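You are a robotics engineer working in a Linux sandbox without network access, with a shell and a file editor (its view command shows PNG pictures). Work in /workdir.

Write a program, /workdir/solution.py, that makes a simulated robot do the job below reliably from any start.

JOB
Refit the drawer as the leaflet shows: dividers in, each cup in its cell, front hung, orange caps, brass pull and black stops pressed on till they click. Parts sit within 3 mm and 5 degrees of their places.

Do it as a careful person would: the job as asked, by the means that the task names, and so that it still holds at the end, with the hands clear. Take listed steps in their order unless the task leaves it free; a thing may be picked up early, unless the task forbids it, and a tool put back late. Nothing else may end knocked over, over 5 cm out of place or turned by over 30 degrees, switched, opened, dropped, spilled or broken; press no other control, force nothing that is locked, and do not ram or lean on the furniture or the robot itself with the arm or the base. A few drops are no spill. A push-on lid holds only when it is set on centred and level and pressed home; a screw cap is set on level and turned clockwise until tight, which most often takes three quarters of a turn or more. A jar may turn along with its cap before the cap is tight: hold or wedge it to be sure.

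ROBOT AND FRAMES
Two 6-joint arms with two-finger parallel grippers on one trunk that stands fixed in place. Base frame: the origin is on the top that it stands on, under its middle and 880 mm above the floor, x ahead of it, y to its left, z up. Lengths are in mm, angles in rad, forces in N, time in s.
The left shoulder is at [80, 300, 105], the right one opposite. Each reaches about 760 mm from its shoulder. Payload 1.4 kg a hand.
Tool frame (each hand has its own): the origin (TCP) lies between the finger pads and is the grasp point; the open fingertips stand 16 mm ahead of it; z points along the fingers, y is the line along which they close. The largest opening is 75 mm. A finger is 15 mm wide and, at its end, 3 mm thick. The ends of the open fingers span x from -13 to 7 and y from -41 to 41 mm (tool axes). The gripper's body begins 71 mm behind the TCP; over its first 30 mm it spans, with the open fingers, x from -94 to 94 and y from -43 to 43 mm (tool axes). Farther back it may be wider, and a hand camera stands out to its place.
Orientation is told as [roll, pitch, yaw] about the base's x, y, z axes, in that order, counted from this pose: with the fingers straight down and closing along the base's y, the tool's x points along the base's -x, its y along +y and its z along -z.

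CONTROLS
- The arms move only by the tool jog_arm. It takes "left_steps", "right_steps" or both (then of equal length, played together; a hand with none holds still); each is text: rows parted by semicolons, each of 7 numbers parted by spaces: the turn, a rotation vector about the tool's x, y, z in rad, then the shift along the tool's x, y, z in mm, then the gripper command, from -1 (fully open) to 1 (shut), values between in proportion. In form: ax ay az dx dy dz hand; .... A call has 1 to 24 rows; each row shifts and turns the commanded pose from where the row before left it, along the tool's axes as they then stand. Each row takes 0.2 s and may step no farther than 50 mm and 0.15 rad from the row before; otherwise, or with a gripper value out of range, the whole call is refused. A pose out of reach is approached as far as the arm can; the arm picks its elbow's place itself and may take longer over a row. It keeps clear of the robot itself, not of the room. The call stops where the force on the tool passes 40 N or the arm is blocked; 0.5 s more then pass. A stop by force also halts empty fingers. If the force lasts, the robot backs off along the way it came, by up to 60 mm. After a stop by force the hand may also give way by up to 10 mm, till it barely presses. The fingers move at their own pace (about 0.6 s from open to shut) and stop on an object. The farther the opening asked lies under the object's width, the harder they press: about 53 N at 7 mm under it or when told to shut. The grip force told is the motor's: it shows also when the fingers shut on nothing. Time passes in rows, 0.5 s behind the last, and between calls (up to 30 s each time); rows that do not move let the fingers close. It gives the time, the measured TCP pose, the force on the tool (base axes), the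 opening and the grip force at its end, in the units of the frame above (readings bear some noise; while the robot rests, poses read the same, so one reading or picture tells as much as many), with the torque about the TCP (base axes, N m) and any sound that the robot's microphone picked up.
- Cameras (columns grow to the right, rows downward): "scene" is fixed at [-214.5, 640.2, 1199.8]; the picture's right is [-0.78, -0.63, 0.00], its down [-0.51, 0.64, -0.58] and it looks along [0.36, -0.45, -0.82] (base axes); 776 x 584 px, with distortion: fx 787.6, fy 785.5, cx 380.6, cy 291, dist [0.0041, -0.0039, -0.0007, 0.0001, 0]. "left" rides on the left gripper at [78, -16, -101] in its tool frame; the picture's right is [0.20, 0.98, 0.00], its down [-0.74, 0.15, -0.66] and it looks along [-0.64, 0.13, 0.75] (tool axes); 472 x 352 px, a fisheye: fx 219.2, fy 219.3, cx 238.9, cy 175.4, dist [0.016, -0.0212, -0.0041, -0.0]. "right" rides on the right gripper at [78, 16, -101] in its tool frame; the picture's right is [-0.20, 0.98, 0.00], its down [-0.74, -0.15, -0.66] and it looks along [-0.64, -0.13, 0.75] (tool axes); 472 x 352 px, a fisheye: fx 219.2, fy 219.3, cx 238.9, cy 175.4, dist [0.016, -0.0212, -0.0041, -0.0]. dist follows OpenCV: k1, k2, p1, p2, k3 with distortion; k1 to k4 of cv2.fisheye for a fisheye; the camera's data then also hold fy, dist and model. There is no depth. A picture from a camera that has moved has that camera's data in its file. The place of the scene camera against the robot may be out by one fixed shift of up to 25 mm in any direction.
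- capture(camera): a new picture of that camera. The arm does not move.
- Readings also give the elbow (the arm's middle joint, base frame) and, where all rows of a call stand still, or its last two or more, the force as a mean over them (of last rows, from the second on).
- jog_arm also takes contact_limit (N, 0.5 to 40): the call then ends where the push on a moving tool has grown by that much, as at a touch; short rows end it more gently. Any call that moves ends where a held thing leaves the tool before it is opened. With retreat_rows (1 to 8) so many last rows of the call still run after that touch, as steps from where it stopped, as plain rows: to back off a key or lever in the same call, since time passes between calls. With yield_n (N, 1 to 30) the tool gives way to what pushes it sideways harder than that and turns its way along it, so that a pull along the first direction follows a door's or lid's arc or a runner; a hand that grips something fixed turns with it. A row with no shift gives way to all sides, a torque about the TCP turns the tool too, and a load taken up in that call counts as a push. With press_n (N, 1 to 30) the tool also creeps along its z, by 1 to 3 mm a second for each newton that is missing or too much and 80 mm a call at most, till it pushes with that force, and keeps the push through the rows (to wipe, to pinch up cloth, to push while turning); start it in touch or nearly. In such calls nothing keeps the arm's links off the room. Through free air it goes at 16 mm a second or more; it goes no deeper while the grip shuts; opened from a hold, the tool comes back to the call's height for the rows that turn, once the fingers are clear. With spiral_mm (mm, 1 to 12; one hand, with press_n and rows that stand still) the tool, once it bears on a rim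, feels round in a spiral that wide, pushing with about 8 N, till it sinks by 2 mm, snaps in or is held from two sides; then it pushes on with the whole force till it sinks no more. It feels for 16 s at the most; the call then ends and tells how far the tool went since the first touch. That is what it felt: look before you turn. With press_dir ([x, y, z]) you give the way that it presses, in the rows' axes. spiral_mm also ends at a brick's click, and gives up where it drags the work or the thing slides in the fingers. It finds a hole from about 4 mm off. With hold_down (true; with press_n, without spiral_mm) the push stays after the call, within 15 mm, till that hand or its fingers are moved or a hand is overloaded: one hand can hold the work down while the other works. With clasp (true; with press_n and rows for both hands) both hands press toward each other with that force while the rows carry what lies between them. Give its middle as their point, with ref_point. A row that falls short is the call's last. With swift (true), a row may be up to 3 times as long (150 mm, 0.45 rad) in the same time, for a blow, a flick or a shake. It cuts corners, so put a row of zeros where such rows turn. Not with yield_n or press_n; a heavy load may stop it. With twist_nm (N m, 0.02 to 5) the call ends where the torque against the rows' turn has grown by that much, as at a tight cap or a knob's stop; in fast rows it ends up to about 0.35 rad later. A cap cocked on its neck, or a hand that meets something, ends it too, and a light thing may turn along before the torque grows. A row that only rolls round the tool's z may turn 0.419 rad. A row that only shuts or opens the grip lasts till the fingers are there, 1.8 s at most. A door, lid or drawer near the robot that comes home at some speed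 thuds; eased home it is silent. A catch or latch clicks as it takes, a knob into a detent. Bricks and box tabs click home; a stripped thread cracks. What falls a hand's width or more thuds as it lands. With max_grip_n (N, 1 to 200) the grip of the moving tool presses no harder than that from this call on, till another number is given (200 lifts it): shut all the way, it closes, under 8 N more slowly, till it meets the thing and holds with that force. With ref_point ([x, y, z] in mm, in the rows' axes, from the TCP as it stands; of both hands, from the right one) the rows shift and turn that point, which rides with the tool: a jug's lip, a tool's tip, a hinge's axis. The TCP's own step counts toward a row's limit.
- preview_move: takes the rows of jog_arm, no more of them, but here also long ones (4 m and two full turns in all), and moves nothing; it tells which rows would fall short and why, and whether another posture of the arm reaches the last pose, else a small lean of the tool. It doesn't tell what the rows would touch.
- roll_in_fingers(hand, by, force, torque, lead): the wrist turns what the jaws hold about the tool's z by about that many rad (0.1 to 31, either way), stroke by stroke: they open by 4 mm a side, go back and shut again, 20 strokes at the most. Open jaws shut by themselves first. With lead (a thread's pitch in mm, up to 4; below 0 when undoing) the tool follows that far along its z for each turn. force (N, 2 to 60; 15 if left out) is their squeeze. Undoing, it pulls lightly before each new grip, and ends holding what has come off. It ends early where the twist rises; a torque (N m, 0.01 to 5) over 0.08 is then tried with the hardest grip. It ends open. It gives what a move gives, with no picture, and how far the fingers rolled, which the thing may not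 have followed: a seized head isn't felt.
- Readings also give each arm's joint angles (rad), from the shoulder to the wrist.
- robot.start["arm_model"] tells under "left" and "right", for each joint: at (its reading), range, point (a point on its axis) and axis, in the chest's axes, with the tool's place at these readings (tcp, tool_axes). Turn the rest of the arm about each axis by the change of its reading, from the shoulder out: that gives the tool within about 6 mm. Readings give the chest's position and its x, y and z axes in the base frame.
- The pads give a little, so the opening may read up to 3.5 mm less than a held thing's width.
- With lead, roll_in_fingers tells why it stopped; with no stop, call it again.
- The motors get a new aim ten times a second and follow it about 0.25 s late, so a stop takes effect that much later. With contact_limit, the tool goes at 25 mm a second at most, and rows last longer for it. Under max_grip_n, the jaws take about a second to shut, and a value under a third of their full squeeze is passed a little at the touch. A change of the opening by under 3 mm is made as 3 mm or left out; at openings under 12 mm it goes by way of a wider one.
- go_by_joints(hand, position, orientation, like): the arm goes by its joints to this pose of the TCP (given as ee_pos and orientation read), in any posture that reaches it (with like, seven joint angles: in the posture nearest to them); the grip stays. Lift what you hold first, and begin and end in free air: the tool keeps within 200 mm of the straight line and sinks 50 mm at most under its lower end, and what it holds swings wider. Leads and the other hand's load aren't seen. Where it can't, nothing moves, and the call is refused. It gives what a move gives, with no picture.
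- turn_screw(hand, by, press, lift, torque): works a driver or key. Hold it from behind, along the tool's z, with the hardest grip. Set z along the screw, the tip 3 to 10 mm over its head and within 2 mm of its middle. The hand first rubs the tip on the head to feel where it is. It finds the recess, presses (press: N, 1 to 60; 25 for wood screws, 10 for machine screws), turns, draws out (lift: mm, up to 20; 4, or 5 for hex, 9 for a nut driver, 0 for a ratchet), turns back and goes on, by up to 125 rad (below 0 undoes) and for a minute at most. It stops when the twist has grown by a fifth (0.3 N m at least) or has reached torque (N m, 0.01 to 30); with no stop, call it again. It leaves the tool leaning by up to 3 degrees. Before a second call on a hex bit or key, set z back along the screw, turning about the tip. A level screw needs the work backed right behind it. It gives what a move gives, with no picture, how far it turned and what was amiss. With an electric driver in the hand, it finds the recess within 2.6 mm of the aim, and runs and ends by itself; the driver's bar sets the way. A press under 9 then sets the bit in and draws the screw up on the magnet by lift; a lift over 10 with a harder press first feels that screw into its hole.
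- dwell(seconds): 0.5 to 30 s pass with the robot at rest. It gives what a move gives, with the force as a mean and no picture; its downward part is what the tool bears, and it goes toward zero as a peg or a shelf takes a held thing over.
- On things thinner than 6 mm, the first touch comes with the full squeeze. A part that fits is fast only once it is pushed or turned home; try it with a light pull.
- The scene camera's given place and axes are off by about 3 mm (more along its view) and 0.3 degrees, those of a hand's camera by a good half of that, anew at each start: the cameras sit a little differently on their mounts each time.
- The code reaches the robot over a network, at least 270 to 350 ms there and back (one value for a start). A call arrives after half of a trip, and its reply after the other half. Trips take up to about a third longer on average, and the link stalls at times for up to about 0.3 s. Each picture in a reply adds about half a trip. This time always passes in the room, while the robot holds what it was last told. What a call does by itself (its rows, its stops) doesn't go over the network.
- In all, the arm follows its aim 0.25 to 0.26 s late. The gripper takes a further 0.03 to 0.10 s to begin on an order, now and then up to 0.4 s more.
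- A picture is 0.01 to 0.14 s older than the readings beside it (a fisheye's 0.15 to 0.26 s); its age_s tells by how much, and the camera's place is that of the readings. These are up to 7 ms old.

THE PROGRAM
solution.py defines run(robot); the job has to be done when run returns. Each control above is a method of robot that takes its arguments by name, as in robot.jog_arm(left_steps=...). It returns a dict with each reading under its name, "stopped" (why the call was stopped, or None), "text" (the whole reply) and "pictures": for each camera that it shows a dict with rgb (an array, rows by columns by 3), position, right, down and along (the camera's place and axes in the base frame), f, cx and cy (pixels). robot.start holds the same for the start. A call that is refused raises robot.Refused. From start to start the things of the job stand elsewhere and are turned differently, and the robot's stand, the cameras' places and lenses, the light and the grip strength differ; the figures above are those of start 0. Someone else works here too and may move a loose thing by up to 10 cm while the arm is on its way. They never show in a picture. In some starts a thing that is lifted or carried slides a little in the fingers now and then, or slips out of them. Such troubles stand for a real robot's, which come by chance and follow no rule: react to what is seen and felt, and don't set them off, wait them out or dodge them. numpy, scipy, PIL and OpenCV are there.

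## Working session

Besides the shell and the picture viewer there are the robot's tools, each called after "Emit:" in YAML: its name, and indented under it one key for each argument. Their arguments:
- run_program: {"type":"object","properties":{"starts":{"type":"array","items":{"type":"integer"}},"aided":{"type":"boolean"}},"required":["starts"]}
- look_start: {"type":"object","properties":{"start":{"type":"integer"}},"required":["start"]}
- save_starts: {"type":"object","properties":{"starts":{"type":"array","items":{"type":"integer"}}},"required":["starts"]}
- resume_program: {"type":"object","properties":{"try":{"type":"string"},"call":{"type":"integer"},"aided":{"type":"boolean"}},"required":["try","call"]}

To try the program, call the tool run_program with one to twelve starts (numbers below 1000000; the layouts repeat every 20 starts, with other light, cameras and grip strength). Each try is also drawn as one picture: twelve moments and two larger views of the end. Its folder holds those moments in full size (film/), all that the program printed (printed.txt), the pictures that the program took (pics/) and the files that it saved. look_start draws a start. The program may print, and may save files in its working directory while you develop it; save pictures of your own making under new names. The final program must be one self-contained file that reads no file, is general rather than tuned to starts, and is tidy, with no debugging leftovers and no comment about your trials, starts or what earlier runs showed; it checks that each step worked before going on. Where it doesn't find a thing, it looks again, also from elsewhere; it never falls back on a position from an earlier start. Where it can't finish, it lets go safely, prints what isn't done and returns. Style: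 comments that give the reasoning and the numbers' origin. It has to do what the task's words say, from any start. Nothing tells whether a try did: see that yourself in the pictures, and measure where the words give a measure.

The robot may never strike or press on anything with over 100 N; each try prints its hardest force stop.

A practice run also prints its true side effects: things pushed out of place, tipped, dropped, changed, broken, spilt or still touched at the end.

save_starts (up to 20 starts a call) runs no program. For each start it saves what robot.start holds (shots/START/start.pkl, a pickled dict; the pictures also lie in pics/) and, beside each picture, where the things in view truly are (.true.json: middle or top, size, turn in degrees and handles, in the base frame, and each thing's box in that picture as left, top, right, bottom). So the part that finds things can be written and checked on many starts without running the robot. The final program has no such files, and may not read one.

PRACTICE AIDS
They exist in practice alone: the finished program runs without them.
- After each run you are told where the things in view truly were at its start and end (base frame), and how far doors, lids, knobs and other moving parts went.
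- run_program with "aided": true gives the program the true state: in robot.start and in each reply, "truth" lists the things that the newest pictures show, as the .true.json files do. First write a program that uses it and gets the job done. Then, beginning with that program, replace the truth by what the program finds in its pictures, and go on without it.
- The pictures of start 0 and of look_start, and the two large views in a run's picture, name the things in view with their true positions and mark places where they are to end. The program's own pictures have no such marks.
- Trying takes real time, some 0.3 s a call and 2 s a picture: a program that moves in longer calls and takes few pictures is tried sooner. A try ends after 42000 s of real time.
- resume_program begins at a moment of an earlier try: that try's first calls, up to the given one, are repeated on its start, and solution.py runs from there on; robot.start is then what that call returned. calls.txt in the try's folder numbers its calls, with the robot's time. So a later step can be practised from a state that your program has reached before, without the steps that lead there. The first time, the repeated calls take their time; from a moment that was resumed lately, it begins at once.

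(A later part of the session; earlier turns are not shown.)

```bash
cd /workdir; cat src/f_skills.py
```

```text
# ---------------------------------------------------------------- handling

HARDEST_PUSH = 36       # N as read; at 40 the robot stops by itself
ATTEMPTS = 12           # at each step of the job
RELAY_COST = 4          # what a second grip counts, against the strains of a single one


def held_doubt(arm, slide=2.0, turn=0.03):
    """A held part can slide and turn only in the plane of the pads; it turns about their middle."""
    hand, lever = arm.hand.pose, np.eye(6)
    lever[:3, 3:] = np.cross(np.eye(3), arm.load.pose[:3, 3] - carry(hand, np.array([[0, 0, 6.0]]))).T
    return lever @ spread_of((slide, 0.8, slide), (0.008, turn, 0.006), hand[:3, :3]) @ lever.T


def sideways_doubt(arm):
    """One camera cannot tell how far off a small part is, so that stays as it was when taken."""
    ray = unit(arm.load.pose[:3, 3] - arm.camera()[:3, 3])
    spread = spread_of([1.5] * 3, [0.003] * 3)
    spread[:3, :3] -= (1.5 ** 2 - 0.1 ** 2) * np.outer(ray, ray)
    return spread


def hover(part, grip):
    """So far above a grip, the fingertips clear the part's top by 6 mm."""
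    return carry(part.pose, part.skin)[:, 2].max() - (part.pose @ grip.taking)[2, 3] + TIPS + 6


def offset(part, pose):
    """How far the part's marks are from where pose would put them."""
    return carry(part.pose, part.marks) - carry(pose, part.marks)


class Fitter(Bench):

    # -- choosing an arm and a grip

    def strains(self, arm, part, hands, low, high, pressing=False):
        """For each pair of poses of a part and each hand on it (pose, opening): a cost of working
        between the two, which grows near a joint's limit and near things, or is endless."""
        poses, openings = (np.array(column) for column in zip(*hands))
        tools = (np.stack([low, high])[:, :, None] @ poses).reshape(2, -1, 4, 4)
        angles, openings = arm.solve(tools), np.tile(openings, len(low))
        margin, other = arm.margin(angles).min(0), self.other(arm)
        solids = self.obstacles(arm, but=[part, part.holders, other.hand, other.forearm])
        solids[solids[..., 2] < -0.99, 3] = -1e4    # the hand comes from above, so it gets under nothing
        costs = np.full(len(openings), np.inf)
        for opening in set(openings):
            usable = np.flatnonzero((openings == opening) & (margin > LIMIT_MARGIN))
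            # The place of the fingers' ends is known best; the rest of the hand needs more room.
            skin = arm.shape(opening).skin
            rooms = room(carry(tools[0, usable], skin), solids)
            clear = np.stack([rooms[:, skin[:, 2] > -30].min(1), rooms[:, skin[:, 2] <= -30].min(1) / 4])
            tight = np.maximum(10 - arm.elbow_room(angles[:, usable]).min(0), 0)
            # Far out, the arm is soft and its errors grow, and it is too weak to press things home.
            far = np.maximum(norm(tools[0, usable, :2, 3] - arm.pedestal.pose[:2, 3], axis=1) - 400, 0)
            # Beyond the drawer's other side it is in the other arm's way.
            across = np.maximum(-tools[0, usable, 1, 3] * arm.sign - 130, 0)
            cost = (0.02 / (margin[usable] - 0.05) + tight / 20 + far / (6 if pressing else 120)
                    + across / 10 + (1.5 / np.maximum(clear, 0.3)).sum(0))
            costs[usable] = np.where(clear.min(0) > 0.3, cost, np.inf)
        return costs.reshape(len(low), -1)

    def snags(self, arm, part, grip):
        """A further cost of taking a part with a grip: the hand must get above it, the camera must
        see it from there, and close to the arm's own base the robot has the last word."""
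        tool = part.pose @ grip.taking
        if arm.margin(arm.solve(raised(tool, hover(part, grip) + 14))) < 0.01:
            return np.inf
        eye = (raised(tool, 20) @ arm.seat())[:3, 3]
        unseen = hidden(carry(part.pose, part.patches) - (0, 0, 7), eye, self.obstacles(arm, but=[part]))
        cost = 10 * (unseen.mean() > 0.5)
        if arm.elbow_room(arm.solve(tool)) > 15:
            return cost
        if arm.asked_opening != grip.wide:
            arm.set_opening(grip.wide)      # the robot judges by the fingers as they stand
        # The commands run ahead of the hand, so the pose should be allowed some mm nearer too.
        inward = unit((arm.pedestal.pose[:3, 3] - tool[:3, 3]) * (1, 1, 0))
        stations = np.array([raised(tool, 35), tool])
        if not arm.can_take(stations):
            return np.inf
        for spare, risk in ((16, 0), (12, 0.7), (8, 2), (4, 4)):
            if arm.can_take(frame(spare * inward) @ stations):
                return cost + risk
        return cost + 8

    def resting_places(self, part, count):
        """Random free poses for a part: on its side of the board, or on the table ahead of the drawer."""
        around = self.fixed + [one for one in self.parts if one.found and not one.placed and one is not part]
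        solids, rests = solids_of(around + [self.front] * self.front.placed), []
        foot = part.foot + 6 * np.sign(part.foot) - (0, 0, 1)
        for _ in range(int(part.size.max() / 12)):      # a long part fits in few places
            places = np.vstack([RNG.uniform((-147, 170, BOARD), (200, BOARD_EDGE, BOARD), (2000, 3)),
                                RNG.uniform((-230, -105, 0), (-180, 105, 0), (400, 3))])
            places[:, 1] *= np.sign(part.pose[1, 3])
            poses = frame(places, RNG.uniform(-np.pi, np.pi, (len(places), 1)) * (0, 0, 1))
            # It needs 6 mm more ground than the least, and 13 mm to everything else.
            poses = poses[room(carry(poses, foot), self.board.solids()).max(1) < 0]
            for points in (part.marks, part.skin[::3]):
                poses = poses[room(carry(poses, points) + (0, 0, 13), solids).min(1) > 12.9]
            rests += list(poses)
        return RNG.permutation(np.reshape(rests, (-1, 4, 4)))[:count]

    def choose_move(self, part, goal, direct):
        """The arm, grip and pose for a part's next move, and whether that pose is its goal.

        Where no single grip serves, or direct is false, the part is put down to be taken anew.
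        """
        goals = part.alike(goal)

        def taking(arm, grips, poses):
            hands = [(grip.taking, grip.wide) for grip in grips]
            costs = self.strains(arm, part, hands, poses, raised(poses, part.lift)) + [grip.cost for grip in grips]
            return np.where(np.outer(poses[:, 2, 2] < 0.97, [grip.level for grip in grips]), np.inf, costs)

        def fitting(arm, grips):
            hands = [(grip.pose, grip.narrow) for grip in grips]
            return self.strains(arm, part, hands, goals, goals @ part.entry[0], bool(part.pokes))

        def first_allowed(moves, limit):
            for cost, arm, grip, pose, final in sorted(moves, key=lambda move: move[0])[:30]:
                stations = np.array([pose @ part.entry[0] if final else raised(pose, part.lift), raised(pose, -8)])
                if cost < limit and arm.can_take(stations @ grip.pose):
                    return arm, grip, pose, final

        def ways_to_take(grips):
            for arm in self.arms:
                costs = taking(arm, grips, part.pose[None])[0]
                costs[np.argsort(costs)[120:]] = np.inf
                costs += [cost < np.inf and self.snags(arm, part, grip) for cost, grip in zip(costs, grips)]
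                usable = np.argsort(costs)[:np.isfinite(costs).sum()]
                if len(usable):
                    yield arm, [grips[i] for i in usable], costs[usable]

        held = [(arm, [Grip(inv(arm.in_hand), arm.grip.width)], [0]) for arm in self.arms if arm.load is part]
        takes = held or list(ways_to_take(part.grips))
        directs = [(cost, arm, grips[grip], goals[turn], True) for arm, grips, take in takes
                   for (turn, grip), cost in np.ndenumerate(take + fitting(arm, grips))]
        move = first_allowed(directs * direct, RELAY_COST)
        if move:
            return move
        if all(costs[0] > 2 * RELAY_COST for _, _, costs in takes):
            takes += ways_to_take(part.odd_grips(1500) + part.rescue_grips)
        plain = sorted(part.grips, key=lambda grip: grip.cost)[:48]
        rests = self.resting_places(part, 12000 // len(plain))
        if part.pose[2, 2] < 0.5 and part.falls:
            fall = max(part.falls, key=lambda fall: np.abs(fall[2, :3]) @ np.abs(part.pose[2, :3]))
            rests = np.vstack([rests, rests[rests[:, 2, 3] == BOARD] @ fall])
        # Where it could be taken from there but not fitted, one more relay is reckoned with.
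        onward = np.min([taking(arm, plain, rests) + np.minimum(fitting(arm, plain).min(0), 5 * RELAY_COST)
                         for arm in self.arms], (0, 2))
        # A long part is hard to swing round.
        onward += RELAY_COST + norm(gap(rests, goal)[:, 3:], axis=1) * part.size.max() / 2000
        if part.fell:       # in an odd grip it may hang a centimetre off, so it wants more room
            around = solids_of([thing for thing in self.present() if thing not in (part, self.board)])
            onward += 100 / np.maximum(room(carry(rests, part.skin[::3]), around).min(1), 1)
        relays, rests, onward = [], part.alike(rests), np.repeat(onward, len(goals))
        for arm, grips, take in takes:
            hands = [(grip.pose, grip.wide) for grip in grips[:48 // len(goals)]]
            costs = self.strains(arm, part, hands, rests, raised(rests, part.lift)) + take[:len(hands)]
            relays += [(cost + onward[rest], arm, grips[grip], rests[rest], False)
                       for (rest, grip), cost in np.ndenumerate(costs)]
        for moves in (relays + directs * direct, relays, directs):
            move = first_allowed(moves, np.inf)
            if move:
                return move
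        part.found = bool(held)     # perhaps it was mistaken
        raise Setback("no grip on the %s can be reached" % part.name)

    # -- taking and letting go

    def pick(self, arm, part, grip):
        """Grip the part and lift it clear of its neighbours."""
        grip.cost += 1      # should this fail, another grip gets its turn
        above, beside = hover(part, grip), raised(grip.taking, grip.standoff)
        arm.set_opening(grip.wide, max_grip_n=200)
        self.descend(arm, raised(part.pose @ beside, above + 14))
        part.known = False
        for _ in range(3):
            expected = part.pose
            arm.approach([raised(expected @ beside, above)])
            seen = self.search(part, [self.look(arm)], resting_doubt(part, 4)) > part.least_fit
            part.found = seen and np.abs(offset(part, expected)).max() < 6
            if part.found or not seen:
                break
        if not part.found:
            raise Setback("the %s is not where it was" % part.name)
        tool, arm.grip, arm.work = part.pose @ grip.taking, grip, part
        arm.approach([raised(part.pose @ beside, above), part.pose @ beside, tool], speed=24)
        arm.relax()
        if arm.hand.pose[2, 3] > tool[2, 3] + 6:
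            raise Setback("the fingers do not come down over the %s" % part.name)
        arm.set_opening(0, max_grip_n=part.squeeze)
        if not arm.holds(part):
            part.found = False
            raise Setback("the fingers missed the %s" % part.name)
        # The pads have centred and squared it; only an offset in their plane is left.
        away = gap(np.eye(4), inv(tool) @ arm.tool()) * (1, 0, 1, 0, 1, 0)
        arm.load, arm.in_hand = part, inv(grip.pose @ frame(away[:3], away[3:]))
        grip.cost -= 1
        arm.update_bodies()
        self.rise(arm, part.lift)

    def release(self, arm):
        """Let go without pressing, and lift the fingertips clear of the part."""
        part, arm.load = arm.load, None
        arm.relax()
        arm.set_opening(arm.grip.narrow, max_grip_n=200)
        self.rise(arm, part.lift)

    def set_down(self, arm, pose):
        """Stand the held part on a free place."""
        part = arm.load
        self.descend(arm, raised(pose, part.lift) @ inv(arm.in_hand))
        arm.slide(raised(pose, 20) @ inv(arm.in_hand), 60)
        self.track(arm, [self.look(arm)])
        arm.approach([raised(pose, h) @ inv(arm.in_hand) for h in (8, -5)], free=False)
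        if offset(part, pose)[:, 2].mean() > 11:    # the lowest part that it may land on is 14 mm high
            arm.relax()
            raise Setback("the %s does not come down on its place" % part.name)
        self.release(arm)
        part.pose = motion(gap(pose, part.pose) * (1, 1, 0, 0, 0, 1), pose[:3, 3]) @ pose
        part.found = self.search(part, [self.look(arm)], resting_doubt(part, 4), 4) > part.least_fit

    def put_away(self, arm):
        """Get rid of the held part: on a free place if one can be reached, else on what is below."""
        part, hand = arm.load, [(inv(arm.in_hand), arm.grip.narrow)]
        rests = self.resting_places(part, 500)
        costs = self.strains(arm, part, hand, rests, raised(rests, part.lift))[:, 0]
        if np.isfinite(costs).any():
            return self.set_down(arm, rests[costs.argmin()])
        under = self.obstacles(arm, but=[part])
        drop = next(h for h in range(0, 500, 2) if room(carry(raised(part.pose, -h), part.skin), under).min() < 1)
        arm.slide(raised(arm.tool(), -drop - 2), SLOW, free=False)
        self.release(arm)
        part.found = False

    # -- fitting

    def track(self, arm, views):
        """Measure how the held part lies in the hand; search farther if it may have slid."""
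        part = arm.load
        if not arm.holds(part):
            raise Setback("the %s has left the fingers" % part.name)
        if part.small:
            # Its few edges would fit in many places, so it is not searched for, and it is
            # kept in the pads' middle.
            self.measure(part, views, sideways_doubt(arm))
            arm.learn_seat()
            middle = frame((0, -(arm.in_hand @ arm.grip.pose)[1, 3], 0))
            return self.put(part, arm.hand.pose @ middle @ arm.in_hand)
        fit = self.measure(part, views, held_doubt(arm))
        for slide, turn, tries in ((4, 0.06, 4), (8, 0.25, 26)):
            before, evidence = part.pose, part.evidence
            if fit < PART_SURE:
                better = self.search(part, views, held_doubt(arm, slide, turn), tries)
                # A wrong pose may fit a larger share of fewer edges, so a long jump needs evidence.
                if better > fit + 0.03 and part.evidence > evidence + norm(gap(before, part.pose)[:3]) / 6:
                    fit = better
                else:
                    self.put(part, before)
                    part.evidence = evidence
        if fit > PART_SURE and len(views) > 1:
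            arm.learn_seat()

    def watch(self, arm):
        self.track(arm, [self.look(one) for one in ([arm] if arm.load.small else self.arms)])

    def align(self, arm, pose):
        """Hold the part at pose, and learn from there how it lies in the hand."""
        for _ in range(4):
            arm.approach([pose @ inv(arm.in_hand)])
            self.watch(arm)
            if np.abs(offset(arm.load, pose) * (1, 1, 0.5)).max() < 1.6:
                return

    def stir(self, arm, pose):
        """Press lightly and move the held part round pose, first toward its lower side.

        Its friction keeps it some 4 mm behind the command.
        """
        part = arm.load
        shares = np.linspace(0, 1, 25)
        turns = np.arctan2(-part.pose[2, 1], -part.pose[2, 0]) + np.r_[0, shares * 4 * np.pi, 0]
        spiral = np.r_[0.8, 0.5 + shares / 2, 0] * [np.cos(turns), np.sin(turns), 0 * turns]
        poses = pose @ frame(spiral.T * (*part.sway, 0))
        arm.follow(arm.reach(poses @ inv(arm.in_hand)), SLOW, push=2.0, free=False)

    def lower(self, arm, goal):
        """Take the held part in along its entry and on down. Gives False where it is held up."""
        part, entered = arm.load, goal @ arm.load.entry[-1]

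        def height():
            return offset(part, goal)[:, 2].max()

        arm.approach(goal @ part.entry[1:] @ inv(arm.in_hand), free=False)
        if height() > part.gate - 4:
            arm.slide(entered @ inv(arm.in_hand), SLOW, push=3.0, free=False)
        # A part that catches at one end turns in the fingers, which only a picture tells.
        self.watch(arm)
        if part.pokes:
            # A push fit is not stirred, for its stud would lever it round in the fingers.
            too_low = part.gate - height()
            arm.slide(raised(goal, 2) @ inv(arm.in_hand), SLOW, push=8.0, free=False)
            on = np.abs(offset(part, goal)).max() < 4 or part.snapped
            if part.small and not on and abs(too_low) < 3.5 and height() > part.gate - 5:
                # It stands on the stud's top, whose height tells how far from the camera it is.
                ray = part.pose[:3, 3] - arm.camera()[:3, 3]
                self.put(part, frame(ray * too_low / ray[2]) @ part.pose)
            return on
        if height() > part.gate - 3:
            self.stir(arm, entered)
            self.watch(arm)
            if height() > part.gate - 3:
                return False
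        while height() > 2.5:
            before = height()
            arm.slide(raised(goal, max(before - 14, 0)) @ inv(arm.in_hand), SLOW, push=part.drag, free=False)
            if height() > max(before - 3, 6):
                self.stir(arm, raised(goal, height() - 3))
            if height() > before - 3:
                break
        return height() < 6     # nothing is left to catch on so low

    def press(self, part):
        """Push a part that sits on its stud home with the shut fingertips, harder until it snaps.

        In the grip it would slide from about 23 N on.
        """
        hands, pose = [(poke.pose, 0) for poke in part.pokes], part.pose
        pokes = [(cost + poke.cost, arm, poke) for arm in self.arms for poke, cost
                 in zip(part.pokes, self.strains(arm, part, hands, pose[None], raised(pose, 30)[None], True)[0])]
        _, arm, poke = min(pokes, key=lambda one: one[0])
        poke.cost += 0.5        # should this fail, another gets its turn
        tool, arm.work = pose @ poke.pose, part
        arm.set_opening(0)
        self.descend(arm, raised(tool, 30))
        for _ in range(2):
            arm.approach([raised(tool, 10)])
            self.look(arm)
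        arm.approach([raised(tool, 10), tool], free=False)
        angles = arm.reach([tool])
        for force in range(6, 62, 4):
            # The links bend by about 1 mm for each 4 N; deeper than that, the tips have slid off.
            slid = arm.tool()[2, 3] < tool[2, 3] - 7 - force / 4
            if part.snapped or slid or arm.force[2] > HARDEST_PUSH:
                break
            arm.follow(angles, 5, push=force, free=False)
        arm.relax()
        self.rise(arm, 30)

    def insert(self, arm, goal):
        """Bring the held part to its goal, while the other hand's camera watches."""
        part, helper = arm.load, self.other(arm)
        self.descend(arm, goal @ part.entry[0] @ inv(arm.in_hand))
        view = self.look(arm)
        self.track(arm, [view])
        if not part.small:
            helper.set_opening(0)
            works = np.array([goal @ part.entry[1], goal, raised(goal, part.lift)]) @ inv(arm.in_hand)
            self.view_of(helper, part, held_doubt(arm), [view], works)
        # Where the middle fails, four points round it are tried, farther out at each go.
        angles = RNG.uniform(0, np.pi) + np.array([0, 0.5, 1, 1.5]) * np.pi
        ring = np.stack([np.cos(angles), np.sin(angles), 0 * angles], 1) * (1.3 + 0.7 * part.goes)
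        for aim in [goal, goal, *frame(ring) @ goal]:
            self.align(arm, aim @ part.entry[1])
            if self.lower(arm, aim):
                return self.release(arm)
            arm.relax()
            arm.lift(max(part.entry[1, 2, 3] - offset(part, goal)[:, 2].mean(), 0) + 3)
        raise Setback("the %s does not go in" % part.name)

    def seated(self, part, goal):
        """Tell by the cameras whether a part that was let go sits in its place."""
        goals = part.alike(goal)
        goal, doubt = goals[norm(gap(goals, part.pose)[:, 3:], axis=1).argmin()], spread_of([2] * 3, [0.02] * 3)
        arms = sorted(self.arms, key=lambda arm: arm.work is not part)
        views = [self.look(arm) for arm in arms[:2 - part.small]]
        for arm in (None, *arms):
            if arm:
                views.append(self.view_of(arm, part, doubt, views))
            part.found = self.search(part, views, doubt, 2) > PART_SEEN
            errors = offset(part, goal)
            # Grooves, cells and studs let it come down so far only in its place.
            down = errors[:, 2].mean() < (4.5 if part.pokes else 2.5)
            if part.snapped or (part.found and down and np.abs(errors).max() < 4.5):
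                part.pose, part.found = goal, True
                return True
        return False

    def recover(self):
        """After a setback: tell what the hands still hold, and bring them up into free air."""
        for arm in self.arms:
            if arm.load and arm.load.snapped:
                self.release(arm)
            if arm.load and not arm.holds(arm.load):
                arm.load.found, arm.load.fell, arm.load = False, True, None
            if not arm.load and arm.asked_opening == 0 and arm.opening > 1:
                arm.set_opening(min(arm.opening + 9, 75), max_grip_n=200)
        for arm in [arm for arm in self.arms if not self.withdraw(arm)]:
            self.send_home(self.other(arm))     # it may be in the way
            self.withdraw(arm)

    def withdraw(self, arm):
        """Lift a hand that is low or was stopped. Gives False where it is stopped on the way."""
        try:
            if arm.hand.pose[2, 3] < 130 or not arm.synced:
                arm.lift(max(135 - arm.hand.pose[2, 3], 25))
        except Setback as setback:
            self.note(setback)
            return False
        return True

    def advance(self, part, goal):
        """Bring a part one station nearer to its goal."""
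        if part.placed:
            return
        held = any(arm.load for arm in self.arms)
        if not held and part.found and norm(part.pose[:3, 3] - goal[:3, 3]) < 10:
            if self.seated(part, goal):
                if part.pokes and not part.snapped:
                    self.make_way()
                    self.press(part)
                part.known = part.placed = part.snapped or not part.pokes
                return
        self.make_way()
        if not part.found:
            self.find(part)
        # A grip that has failed twice is given up.
        part.goes = part.goes + 1 if held else 0
        if part.goes > 2:
            return self.put_away(self.left if self.left.load else self.right)
        arm, grip, pose, final = self.choose_move(part, goal, part.goes < 2)
        if not held:
            self.pick(arm, part, grip)
        (self.insert if final else self.set_down)(arm, pose)

    def install(self, part, goal):
        """Bring a part to its goal. With a second grip and a press that takes three stations."""
        for _ in range(6):
            self.advance(part, goal)
            if part.placed:
                return self.secure()
        raise Setback("the %s is not in its place" % part.name)

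    def secure(self):
        """After a pop one of the push fits is loose, and it is the one that snaps when pressed again."""
        if not any(arm.popped for arm in self.arms):
            return
        self.left.popped = self.right.popped = False
        for part in self.parts:
            if part.placed and part.pokes:
                part.snapped, goal = False, part.pose
                if self.seated(part, goal):
                    self.make_way()
                    self.press(part)
                else:
                    part.placed = part.known = False
                    self.persist(self.install, part, goal)
                if part.snapped:
                    return

    def persist(self, step, *arguments):
        """Do a step. After a setback, get clear and take it up again."""
        for attempt in range(ATTEMPTS):
            try:
                if attempt:
                    self.recover()
                return step(*arguments)
            except TROUBLES as setback:
                self.note(setback)
        raise Setback("one step failed %d times" % ATTEMPTS)

    def note(self, setback):
        print("Setback: %s." % setback)
```

```bash
cd /workdir; cat dev/tr.py; OMP_NUM_THREADS=1 python3 dev/tr.py 051_start169 pull 0 1400 2>&1 | cut -c1-160 | head -30; OMP_NUM_THREADS=1 python3 dev/tr.py 051_start170 pull 0 1500 2>&1 | cut -c1-160 | head -40; grep -n INJECT runs/051_start169/out.txt runs/051_start170/out.txt | cut -c1-200
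```

```text
# tr.py RUN word from to: truth of a thing over time
import sys,pickle,glob
d=pickle.load(open(glob.glob('runs/%s*'%sys.argv[1])[0]+'/log.pkl','rb')); last=None
for e in d['log']:
    if 'r' in e and e['r'].get('truth') and int(sys.argv[3])<=e['n']<=int(sys.argv[4]):
        for t in e['r']['truth']:
            if sys.argv[2] in t['name']:
                s={k:v for k,v in t.items() if k not in('box','name')}
                if s!=last: print(e['n'],s)
                last=s
0 {'centre': [183.0, -292.0, 30.0], 'size': [72.0, 41.0, 16.0], 'yaw': -90.0, 'tilt': 0, 'foot_top_z': [22.0, 38.0]}
238 {'centre': [159.0, -297.0, 24.0], 'size': [72.0, 41.0, 16.0], 'yaw': -89.0, 'tilt': 180, 'foot_top_z': [16.0, 32.0]}
272 {'centre': [160.0, -297.0, 24.0], 'size': [72.0, 41.0, 16.0], 'yaw': -89.0, 'tilt': 180, 'foot_top_z': [16.0, 32.0]}
0 {'centre': [183.0, -292.0, 30.0], 'size': [72.0, 41.0, 16.0], 'yaw': -90.0, 'tilt': 0, 'foot_top_z': [22.0, 38.0]}
1209 {'centre': [187.0, -292.0, 30.0], 'size': [72.0, 41.0, 16.0], 'yaw': -90.0, 'tilt': 0, 'foot_top_z': [22.0, 38.0]}
1210 {'centre': [187.0, -292.0, 71.0], 'size': [72.0, 41.0, 16.0], 'yaw': -90.0, 'tilt': 1, 'foot_top_z': [63.0, 79.0]}
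1211 {'centre': [188.0, -292.0, 71.0], 'size': [72.0, 41.0, 16.0], 'yaw': -90.0, 'tilt': 1, 'foot_top_z': [63.0, 80.0]}
1212 {'centre': [154.0, -249.0, 16.0], 'size': [72.0, 41.0, 16.0], 'yaw': -80.0, 'tilt': 25, 'foot_top_z': [0.0, 32.0]}
runs/051_start169/out.txt:221:[238 527s]   INJECT front row 28 of 39 at [134.5 -88.1  79.7] [-1.8  7.9  5. ]
runs/051_start169/out.txt:246:[275 606s]   INJECT front row 1 of 15 at [114.  -92.8  42.7] [-0.2  2.6  2.7]
runs/051_start169/out.txt:370:[443 945s]   INJECT orange cap row 9 of 13 at [210.  125.7 128.7] [ -0.3  -0.2 150.1]
runs/051_start169/out.txt:564:[1404 1862s]   INJECT black stop row 19 of 26 at [97.6 77.7 59. ] [  -1.9   -0.8 -151.1]
runs/051_start170/out.txt:222:[233 470s]   INJECT front row 27 of 31 at [ 315.2 -375.8   54.3] [  0.3  -1.1 -13.8]
runs/051_start170/out.txt:244:[263 550s]   INJECT front row 23 of 41 at [ 125.  -165.    91.5] [2.8 0.6 7.2]
runs/051_start170/out.txt:311:[356 723s]   INJECT orange cap row 2 of 10 at [ 215.2 -192.4  120.8] [-5.1  6.  44. ]
runs/051_start170/out.txt:604:[1566 1814s]   INJECT black stop row 11 of 25 at [282.8 304.3 104.7] [ -35.6  -22.5 -174.6]
```

```bash
cd /workdir; sed -n 424,456p runs/051_start170/out.txt | cut -c1-260; cat src/d_arm.py
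```

```text
[528 1017s] === STEP 14 real 2529
[529 1017s] route l to [293.7 301.1 158. ] [-0.4 -6.  -0.2] ok
[531 1022s]   opening r 60.4 -> 60.7
[648 1066s]   opening r 49.4 -> 50.0
[1201 1066s]  grip right brass pull pick [ 186.4 -293.5   38.8] [ 0.  -8.6 90.2] w 40.4 place [169.2  -1.3 120.9] [ 0.  -8.6 90. ] final
[1201 1066s] PICK brass pull
[1202 1281s]  opening r 60.4 -> 60.7
[1203 1281s]  route r to [ 186.4 -293.5   73.5] [ 0.  -8.6 90.2] ok
[1206 1290s]  look r [0.43] 1 innov [-0.2  -0.09 -0.1  -2.67 -1.25 -2.85]
[1206 1290s]  search brass pull 1 fit 0.54 moved [ 0.35  1.12 -0.82 -1.21 -3.87 -5.86] at [ 182.7 -291.1   21.1] [-0.1 -0.2 -0.1]
[1209 1297s]  opening r 0 -> 40.0
[1210 1300s] INSERT
[1211 1300s]  route r to [169.2  -2.3 153.4] [ 0.  -8.5 90. ] ok
[1212 1307s]     <jog_arm> None right hand out of reach, approached as far as the arm can: row 12 (row 12: the arm would meet the robot's body; short by 12.0 mm and 0.07 rad)
[1212 1307s] SETBACK the right arm stopped: no reach
[1213 1308s] opening r 57.8 -> 57.7
[1214 1311s]    <jog_arm> None right hand out of reach, approached as far as the arm can: row 6 (row 6: joint 4 at its end (1 is at the shoulder); short by 3.0 mm and 0.0 rad)
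[1214 1311s] SETBACK the right arm stopped: no reach
[1215 1312s]    <jog_arm> None right hand out of reach, approached as far as the arm can: row 1 (row 1: joint 4 at its end (1 is at the shoulder); short by 4.0 mm and 0.017 rad)
[1215 1312s] SETBACK the right arm stopped: no reach
[1216 1312s] route r to [ 296.6 -300.6  157.3] [ 0.4 -5.8  0. ] ok
[1218 1318s] FIND brass pull
[1219 1320s]  opening r 0 -> 0.0
[1220 1320s]  route r to [ 289.5 -175.1  148.6] [  0.   16.7 130.7] ok
[1223 1328s]  look r [0.48] 1 innov [-0.01  0.14 -0.15 -0.38 -0.15  0.02]
[1224 1328s]  route r to [ 291.3 -213.   157.2] [  0.   16.6 127.2] ok
[1226 1332s]  look r [0.46] 1 innov [-0.1  -0.06 -0.15 -1.88  1.07  2.23]
[1227 1332s]  route r to [ 215.7 -164.8  145.1] [ -0.   12.1 150.7] ok
[1229 1335s]  look r [0.47] 1 innov [-0.51  0.09  0.54 -2.67 -3.9   0.18]
[1230 1335s]  route r to [ 297.1 -301.1  158. ] [ 0.3 -5.9 -0.1] ok
[1232 1344s]   DETECT brass pull [362.   50.8  29.7] [-0.3  0.4 82.1]
[1232 1344s] SETBACK no grip on the brass pull can be reached
[1232 1344s] FIND brass pull

# ---------------------------------------------------------------- arms

JOINTS = [0, 1, 3, 4, 5, 6]     # the readings' third angle is always zero
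ROW_TIME = 0.2

# Per joint, from the shoulder out.
STIFFNESS = np.array([85, 85, 85, 10, 10, 10]) * 1e3        # N mm per rad of command error
FRICTION = np.array([6, 17, 15, 12, 11, 10]) * 1e-3         # rad of command error before it moves
PLAY = np.array([2.9, 0.8, 0.5, 1.7, 1.7, 2.3]) * 1e-3      # rad that the link trails the motor
DELAY = np.array([0.08, 0.08, 0.08, 0.2, 0.2, 0.2])         # s that it trails a moving command
RUN_UP = np.array([14, 0, 0, 0, -24, 24]) * 1e-3            # rad, for joints that a descent leaves still

# What the pictures teach about an arm, and how far each figure may be out at first: the base's
# shift and turn against the kit, the joints' zeros, their sag per 100 mm of the hand's lever,
# the camera's seat, and an error of each joint that holds only near the present posture.
ZERO, SAG, SEAT, NEAR = (slice(i, i + 6) for i in range(6, 30, 6))
DOUBT = np.array([30, 30, 8, 0.02, 0.02, 0.08] + [0.01, 0.02, 0.02, 0.045, 0.045, 0.045]
                 + [1e-4, 0.004, 0.004, 0.015, 0.015, 0.005] + [1.5, 1.5, 2, 0.003, 0.003, 0.003]
                 + [0.0015, 0.0015, 0.0015, 0.0025, 0.0025, 0.0025])
VIEW_NOISE = spread_of([0.15] * 3, [0.001] * 3)     # what the edge model itself is out by


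class Arm:
    """One arm. Its angles are the motors' readings, less the play."""

    def __init__(self, robot, side):
        self.robot, self.side, self.sign = robot, side, 1 if side == "left" else -1
        start, model = robot.start, robot.start["arm_model"][side]
        chest = np.array(start["chest position"])
        self.rest = np.array(model["at"])[JOINTS]
        self.limits = np.array(model["range"])[JOINTS].T
        self.points = np.array(model["point"])[JOINTS] + chest
        self.axes = unit(np.array(model["axis"])[JOINTS])
        self.screws = np.zeros((6, 4, 4))
        self.screws[:, :3, :3] = np.cross(np.eye(3), self.axes[:, None])
        self.screws[:, :3, 3] = np.cross(self.points, self.axes)
        self.rest_tool = frame(model["tcp"] + chest, turn_of(np.array(model["tool_axes"]).T))
        self.lens = Lens(start["pictures"][side])
        self.mount = inv(self.told_pose(start)) @ camera_pose(start["pictures"][side])
        self.state, self.spread = np.zeros(30), np.diag(DOUBT ** 2)
        self.state[0] = -300        # first guess: the drawer is amid the space that both hands reach
        self.motors, self.play = np.array(start[side + "_joint angles"])[JOINTS], np.zeros(6)
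        # Per joint, how far the command must lead: a part for either way, and one that changes
        # sign with the way. Their spread is in units of one move's scatter.
        self.leads = np.stack([np.zeros(6), FRICTION + PLAY], 1)
        self.lead_spread = np.tile(np.diag([2.0, 0.7]), (6, 1, 1))
        self.tie, self.ties, self.settled = self.mount, 0, False
        self.popped = False                 # a push fit was heard to come loose
        self.work = self.load = None        # the part that it last touched, and the one that it holds
        self.in_hand = self.grip = self.hand_opening = None
        self.forearm = Thing("forearm")
        self.forearm.block((-40, 300), (-45, 45), (-45, 70), spacing=60)
        self.pedestal = Thing("pedestal")
        self.pedestal.block((-50, 50), (-50, 50), (0, 150), spacing=60)
        x, y, _ = -self.points[0]           # the robot's mast, between the two pedestals
        self.pedestal.block((x - 60, x + 50), (y - 50, y + 50), (0, 600), spacing=60)
        self.read(start)
        self.command, self.synced, self.asked_opening = self.motors, False, self.opening
        self.seen_at = self.home = self.angles

    # -- kinematics

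    def chain(self, angles):
        """The model's tool pose and Jacobian in the robot's frame, and the joints' places."""
        change = (angles - self.rest)[..., None, None]
        steps = (np.eye(4) + np.sin(change) * self.screws
                 + (1 - np.cos(change)) * (self.screws @ self.screws))
        links = [steps[..., 0, :, :]]
        for joint in range(1, 6):
            links.append(links[-1] @ steps[..., joint, :, :])
        tool, links = links[-1] @ self.rest_tool, np.stack(links, -3)
        axes = (links[..., :3, :3] @ self.axes[..., None])[..., 0]
        places = carry(links, self.points[:, None])[..., 0, :]
        slopes = np.concatenate([np.cross(axes, tool[..., None, :3, 3] - places), axes], -1)
        return tool, np.swapaxes(slopes, -1, -2), places

    def model(self, angles):
        return self.chain(angles)[0]

    def tool(self, angles=None, state=None):
        """Where the tool truly is, in the kit's frame, by what the pictures have taught."""
        angles = self.angles if angles is None else angles
        state = self.state if state is None else state
        levers = (self.chain(angles)[1][..., 2, :] - self.chain(self.rest)[1][2]) / 100
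        true = angles + state[..., ZERO] + state[..., SAG] * levers + state[..., NEAR]
        return self.base(state) @ self.model(true)

    @staticmethod
    def base(state):
        return frame(turn=state[..., 3:6]) @ frame(state[..., :3])

    def seat(self, state=None):
        seat = (self.state if state is None else state)[..., SEAT]
        return self.mount @ frame(seat[..., :3], seat[..., 3:])

    def camera(self, state=None):
        return self.tool(state=state) @ self.seat(state)

    def slopes(self, angles):
        """The Jacobian in the kit's axes."""
        return np.kron(np.eye(2), self.base(self.state)[:3, :3]) @ self.chain(angles + self.state[ZERO])[1]

    def solve(self, pose, guess=None):
        """Angles that put the tool at pose; not a number where there are none."""
        if guess is None:
            # Turn the resting posture toward the pose, and its last joint to the pose's yaw.
            local = inv(self.base(self.state)) @ pose
            offset = carry(local, np.array([[-44.0, 0, -180]]))[..., 0, :] - self.points[0]
            bearing = np.arctan2(offset[..., 1], offset[..., 0])
            yaw = np.arctan2(-local[..., 0, 1], local[..., 1, 1])
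            guess = np.broadcast_to(self.rest, bearing.shape + (6,)).copy()
            guess[..., 0] = bearing * self.axes[0, 2]
            guess[..., 5] = yaw - bearing
        angles = np.broadcast_to(guess, pose.shape[:-2] + (6,)).copy()
        for _ in range(16):
            error = gap(self.tool(angles), pose)[..., None]
            step = np.linalg.solve(self.slopes(angles) + 1e-9 * np.eye(6), error)[..., 0]
            size = np.abs(step).max(-1, keepdims=True)
            angles += step * np.minimum(1, 0.4 / (size + 1e-12))
            if size.max() < 2e-5:
                break
        angles[..., 5] = (angles[..., 5] + np.pi) % (2 * np.pi) - np.pi
        return np.where(size < 1e-3, angles, np.nan)

    def margin(self, angles):
        """How far the nearest joint is from its limit; -1 where there are no angles."""
        free = np.minimum(angles - self.limits[0], self.limits[1] - angles).min(-1)
        return np.nan_to_num(free, nan=-1.0)

    def elbow_room(self, angles):
        """Roughly, the mm that hand, camera and load have to spare from the own base and upper arm."""
        tool, _, places = self.chain(angles)
        points, radii = np.array([(0, 0, -100), self.mount[:3, 3]]), [115, 70]
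        if self.load:
            ends = carry(self.in_hand, self.load.skin[::10])
            points, radii = np.vstack([points, ends]), radii + [60] * len(ends)
        points, spare = carry(tool, points), []
        for low, high in ((places[..., 0, :] * (1, 1, 0), places[..., 1, :]),
                          (places[..., 1, :], places[..., 2, :])):
            bone, offset = (high - low)[..., None, :], points - low[..., None, :]
            share = ((offset * bone).sum(-1) / (bone ** 2).sum(-1)).clip(0, 1)
            spare.append((norm(offset - share[..., None] * bone, axis=-1) - radii).min(-1))
        return np.minimum(*spare)

    # -- learning from pictures

    def camera_slopes(self):
        return gap(self.camera(), self.camera(self.state + 1e-5 * np.eye(30))).T / 1e-5

    def camera_spread(self):
        """Let the near errors fade with the way gone, and tell how unsure the camera's pose is."""
        keep = np.ones(30)
        keep[NEAR] = np.exp(-norm(self.angles - self.seen_at) / 0.6 - 0.03)
        self.state, self.seen_at = self.state * keep, self.angles
        self.spread = self.spread * np.outer(keep, keep) + np.diag(DOUBT ** 2 * (1 - keep ** 2))
        slopes = self.camera_slopes()
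        return slopes @ self.spread @ slopes.T + VIEW_NOISE

    def learn(self, camera, information):
        """A Kalman step, given the camera's likeliest pose after a picture."""
        before = self.state
        for _ in range(3):
            slopes = self.camera_slopes()
            spread = slopes @ self.spread @ slopes.T + VIEW_NOISE
            gain = self.spread @ slopes.T @ inv(spread)
            self.state = before + gain @ (gap(self.camera(), camera) + slopes @ (self.state - before))
        self.spread = self.spread - gain @ (spread - inv(inv(spread) + information)) @ gain.T
        self.update_bodies()

    def learn_seat(self):
        """The pads hold a part in their middle. Where it seems to be off, the camera's seat is."""
        slopes = np.zeros(30)
        slopes[SEAT][:3] = self.mount[1, :3]
        pull = self.spread @ slopes
        gain = pull / (slopes @ pull + 0.6 ** 2)        # one picture tells it to about 0.6 mm
        self.state = self.state - gain * (self.in_hand @ self.grip.pose)[1, 3]
        self.spread = self.spread - np.outer(gain, pull)
        self.in_hand = inv(self.tool()) @ self.load.pose
        self.update_bodies()

    # -- readings

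    def told_pose(self, reply):
        turn = Rotation.from_euler("xyz", reply[self.side + "_orientation"]).as_rotvec()
        return frame(reply[self.side + "_ee_pos"], turn) @ DOWN

    def read(self, reply):
        self.opening, self.force = reply[self.side + "_opening"], reply[self.side + "_contact_force"]
        heard = reply.get("heard") or ""
        self.popped |= "pop" in heard
        if self.work and ("snap" in heard or "click" in heard):
            self.work.snapped = True
        self.read_pose(self.told_pose(reply), np.array(reply[self.side + "_joint angles"])[JOINTS])

    def read_pose(self, told, motors):
        """Take the motors' angles from the told pose, which is steadier than their own readings."""
        for _ in range(3):
            tool, slopes, _ = self.chain(motors)
            motors = motors + np.linalg.solve(slopes, gap(tool, told))
        self.play = np.clip(self.play + motors - self.motors, -PLAY, PLAY)
        self.motors, self.angles = motors, motors - self.play
        self.update_bodies()

    def update_bodies(self):
        opening = round(self.opening)
        if opening != self.hand_opening:
            self.hand_opening, self.hand = opening, self.shape(opening)
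            self.mask = self.lens.mask(make_hand(opening), self.mount)
        self.hand.pose = self.tool()
        elbow, wrist = carry(self.base(self.state), self.chain(self.angles)[2][2:4])
        x, y, z = wrist - elbow
        self.forearm.pose = upright(*elbow, np.arctan2(y, x)) @ frame(turn=(0, -np.arctan2(z, np.hypot(x, y)), 0))
        self.pedestal.pose = self.base(self.state) @ frame(self.points[0] * (1, 1, 0))
        if self.load:
            self.load.pose = self.hand.pose @ self.in_hand

    def bodies(self):
        return [self.hand, self.forearm, self.pedestal]

    def skin(self):
        """Points on the hand and its load, in the tool's frame."""
        return np.vstack([self.hand.skin, carry(self.in_hand, self.load.skin)]) if self.load else self.hand.skin

    def shape(self, opening):
        """The gripper with its camera, a 20 mm cube on a stick."""
        hand = make_hand(opening)
        x, y, z = self.mount[:3, 3]
        hand.block((x - 13, x + 15), (y - 13, y + 13), (z + 9, z - 19), spacing=30)
        return hand

    def snap(self):
        """A picture. Its camera's place is the newest reading, by way of their mean tie at rest."""
        picture = self.robot.capture(camera=self.side)["pictures"][self.side]
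        camera = camera_pose(picture)
        if self.settled:
            self.ties += 1
            step = gap(self.tie, inv(self.model(self.motors)) @ camera) / self.ties
            self.tie = motion(step, self.tie[:3, 3]) @ self.tie
        self.read_pose(camera @ inv(self.tie), self.motors)
        self.settled = False
        return picture["rgb"]

    # -- moving

    def rows(self, commands):
        poses = self.model(np.vstack([self.command, commands]))
        steps = inv(poses[:-1]) @ poses[1:]
        grip = np.full((len(steps), 1), np.clip(1 - self.asked_opening / 37.5, -1, 1))
        table = np.hstack([turn_of(steps[:, :3, :3]), steps[:, :3, 3], grip])
        return {self.side + "_steps": "; ".join(" ".join("%.5f" % v for v in row) for row in table)}

    def can_follow(self, path, other=None, other_path=()):
        """Ask the robot, which knows best where it would meet itself. The other arm moves after."""
        path = path[::-1][::len(path) // 20 + 1][::-1]      # it takes 24 rows at most
        rows = self.rows(np.vstack([path] + [path[-1]] * len(other_path)))
        if len(other_path):
            rows.update(other.rows(np.vstack([other.command] * len(path) + [other_path])))
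        try:
            return "fall short" not in self.robot.preview_move(**rows)["text"]
        except self.robot.Refused:
            return False

    def can_take(self, poses):
        """Whether the robot would go by its joints to the first tool pose, and on to the others."""
        stations = self.solve(poses)
        return self.margin(stations).min() > 0 and self.can_follow(
            np.vstack([np.linspace(self.angles, stations[0], 10)[1:], stations[1:]]))

    def send(self, commands, **options):
        """Command these motor angles, one set a row."""
        ends = np.vstack([self.command, np.clip(commands, *(self.limits + [[0.002], [-0.002]]))])
        steps = gap(self.model(ends[:-1]), self.model(ends[1:]))
        rows = np.maximum(norm(steps[:, :3], axis=1) / 46, norm(steps[:, 3:], axis=1) / 0.14)
        commands = np.vstack([np.linspace(a, b, int(n) + 2)[1:]         # a row's limits: 50, 0.15
                              for a, b, n in zip(ends, ends[1:], rows)])
        for first in range(0, len(commands), 24):
            chunk = commands[first:first + 24]
            try:
                reply = self.robot.jog_arm(**self.rows(chunk), **options)
            except self.robot.Refused as refusal:
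                raise Setback("a move was refused: %s" % refusal)
            self.command, self.settled = chunk[-1], False
            self.read(reply)
            if reply["stopped"] or "short" in reply["text"]:
                self.command, self.synced = self.motors, False
                raise Setback("the %s arm stopped: %s" % (self.side, reply["stopped"] or "no reach"))

    def sync(self):
        """In free air: set the command outright, since rows only tell changes of it."""
        pose = self.model(self.motors)
        turn = Rotation.from_matrix((pose @ DOWN)[:3, :3]).as_euler("xyz")
        try:
            reply = self.robot.go_by_joints(hand=self.side, position=pose[:3, 3].tolist(),
                                            orientation=turn.tolist(),
                                            like=np.insert(self.motors, 2, 0).tolist())
        except self.robot.Refused:
            return
        self.command, self.synced = self.motors, True
        self.read(reply)

    def bearing(self, angles, force):
        """The command's lead that makes the soft joints push with force (N, kit's axes)."""
        return (np.swapaxes(self.slopes(angles)[..., :3, :], -1, -2) @ force[..., None])[..., 0] / STIFFNESS

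    def follow(self, path, speed, settle=3, push=0.0, free=True):
        """Move along a path of angles, commanding ahead of friction and weight.

        speed (mm/s) and push (N, downward) hold for the whole path or for each of its points.
        The error left by a move through free air teaches how far ahead to command next time.
        """
        path = np.vstack([self.angles, path])
        # The way of the farthest point of the hand or of a divider, about 200 mm out.
        steps = gap(self.model(path[:-1]), self.model(path[1:]))
        ways = np.maximum(norm(steps[:, :3], axis=1), np.abs(np.diff(path, axis=0)).max(1) * 250)
        times = np.r_[0, np.cumsum(ways / speed + 1e-6)]
        # An even pace with soft ends; these last longer for a fast move.
        even = np.ones(int(np.ceil(times[-1] / ROW_TIME)))
        eased = np.r_[0, np.cumsum(np.convolve(even, np.ones(2 + 2 * (np.min(speed) > 50))))]
        eased *= times[-1] / eased[-1]
        aims = np.stack([np.interp(eased, times, column) for column in path.T], 1)
        pushes = np.interp(eased, times[1:], np.broadcast_to(push, len(ways))) - self.weight()
        pace = np.vstack([aims[2:] - aims[:-2], np.zeros(6)]) / (2 * ROW_TIME)
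        senses, sense, anchor, turned = [], np.zeros(6), aims[0].copy(), aims[0].copy()
        for aim in np.vstack([aims[2:], aims[-1]]):
            moving = (np.abs(aim - anchor) > 2e-3) | ((aim - anchor) * sense > 0)
            turned = np.where(moving & (np.sign(aim - anchor) != sense), anchor, turned)
            sense, anchor = np.where(moving, np.sign(aim - anchor), sense), np.where(moving, aim, anchor)
            senses.append(sense)
        commands = (aims[1:] + self.leads[:, 0] + np.array(senses) * self.leads[:, 1] + DELAY * pace
                    + self.bearing(aims[1:], pushes[1:, None] * (0, 0, -1)))
        self.send(np.vstack([commands] + [commands[-1]] * settle))
        # The readings miss a turn back within the call, which takes up the play anew.
        sense = np.where(np.abs(aims[-1] - turned) > 8e-3, sense, 0)
        self.play = np.where(sense != 0, sense * PLAY, self.play)
        self.read_pose(self.model(self.motors), self.motors)
        self.lead_spread[:, 0, 0] += (norm(path[-1] - path[0]) / 0.8) ** 2 + 0.06
        self.settled = settle >= 3
        # Lag and friction leave the hand about 10 mm off at most.
        if free and norm(gap(self.model(aims[-1]), self.model(self.angles))[:3]) > 20:
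            self.relax()
            self.synced = False
            raise Setback("the %s arm is held up" % self.side)
        if free and self.settled:
            basis = np.stack([np.abs(sense), sense], 1)
            pull = (self.lead_spread @ basis[..., None])[..., 0]
            gain = pull / ((pull * basis).sum(1, keepdims=True) + 1)
            self.leads += gain * np.clip(aims[-1] - self.angles, -0.025, 0.025)[:, None]
            self.lead_spread -= gain[:, :, None] * pull[:, None]

    def holds(self, part):
        """Whether the fingers stand as far apart as with this part between them."""
        return max(self.grip.width - part.give, 1) < self.opening < self.grip.width + 2

    def weight(self):
        return self.load.weight if self.load else 0.0

    def reach(self, poses):
        """The angles, near the present ones, for these tool poses."""
        path = self.solve(np.array(poses), self.angles)
        if self.margin(path).min() < 0:
            raise Setback("the %s arm cannot reach" % self.side)
        return path

    def slide(self, pose, speed, **options):
        """Go straight to a tool pose."""
        self.follow(self.reach(straight(self.tool(), pose)), speed, **options)

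    def approach(self, poses, speed=9, free=True):
        """Come down on the first tool pose, and go on through the others at speed.

        Small corrections are lost in the friction. So each joint takes a run-up, always from
        the same side, and trails its command as it did the time before.
        """
        onward = [pose for a, b in zip(poses, poses[1:]) for pose in straight(a, b)]
        path = self.reach([raised(poses[0], 8), poses[0]] + onward)
        path[0] += RUN_UP
        self.follow(path, np.r_[30, 16, [speed] * len(onward)], free=free)

    def lift(self, height):
        """Go straight up by height, slowly at first; where the arm ends, stop short of it."""
        heights = np.linspace(0, height, int(height / 8) + 2)[1:]
        path = self.solve(np.array([raised(self.tool(), h) for h in heights]), self.angles)
        usable = np.logical_and.accumulate(self.margin(path) > 0)
        if usable.any():
            self.follow(path[usable], np.where(heights < 22, 25, 70)[usable])

    def relax(self):
        """Put each command in the middle of its joint's friction, so that nothing presses."""
        slack = self.angles + self.leads[:, 0] + self.bearing(self.angles, np.array([0, 0, self.weight()]))
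        count = int(np.abs(slack - self.command).max() / 0.04) + 1
        self.send(np.linspace(self.command, slack, count + 1)[1:])

    def set_opening(self, opening, **options):
        self.asked_opening = opening
        self.send(np.array([self.command] * 3), **options)
```

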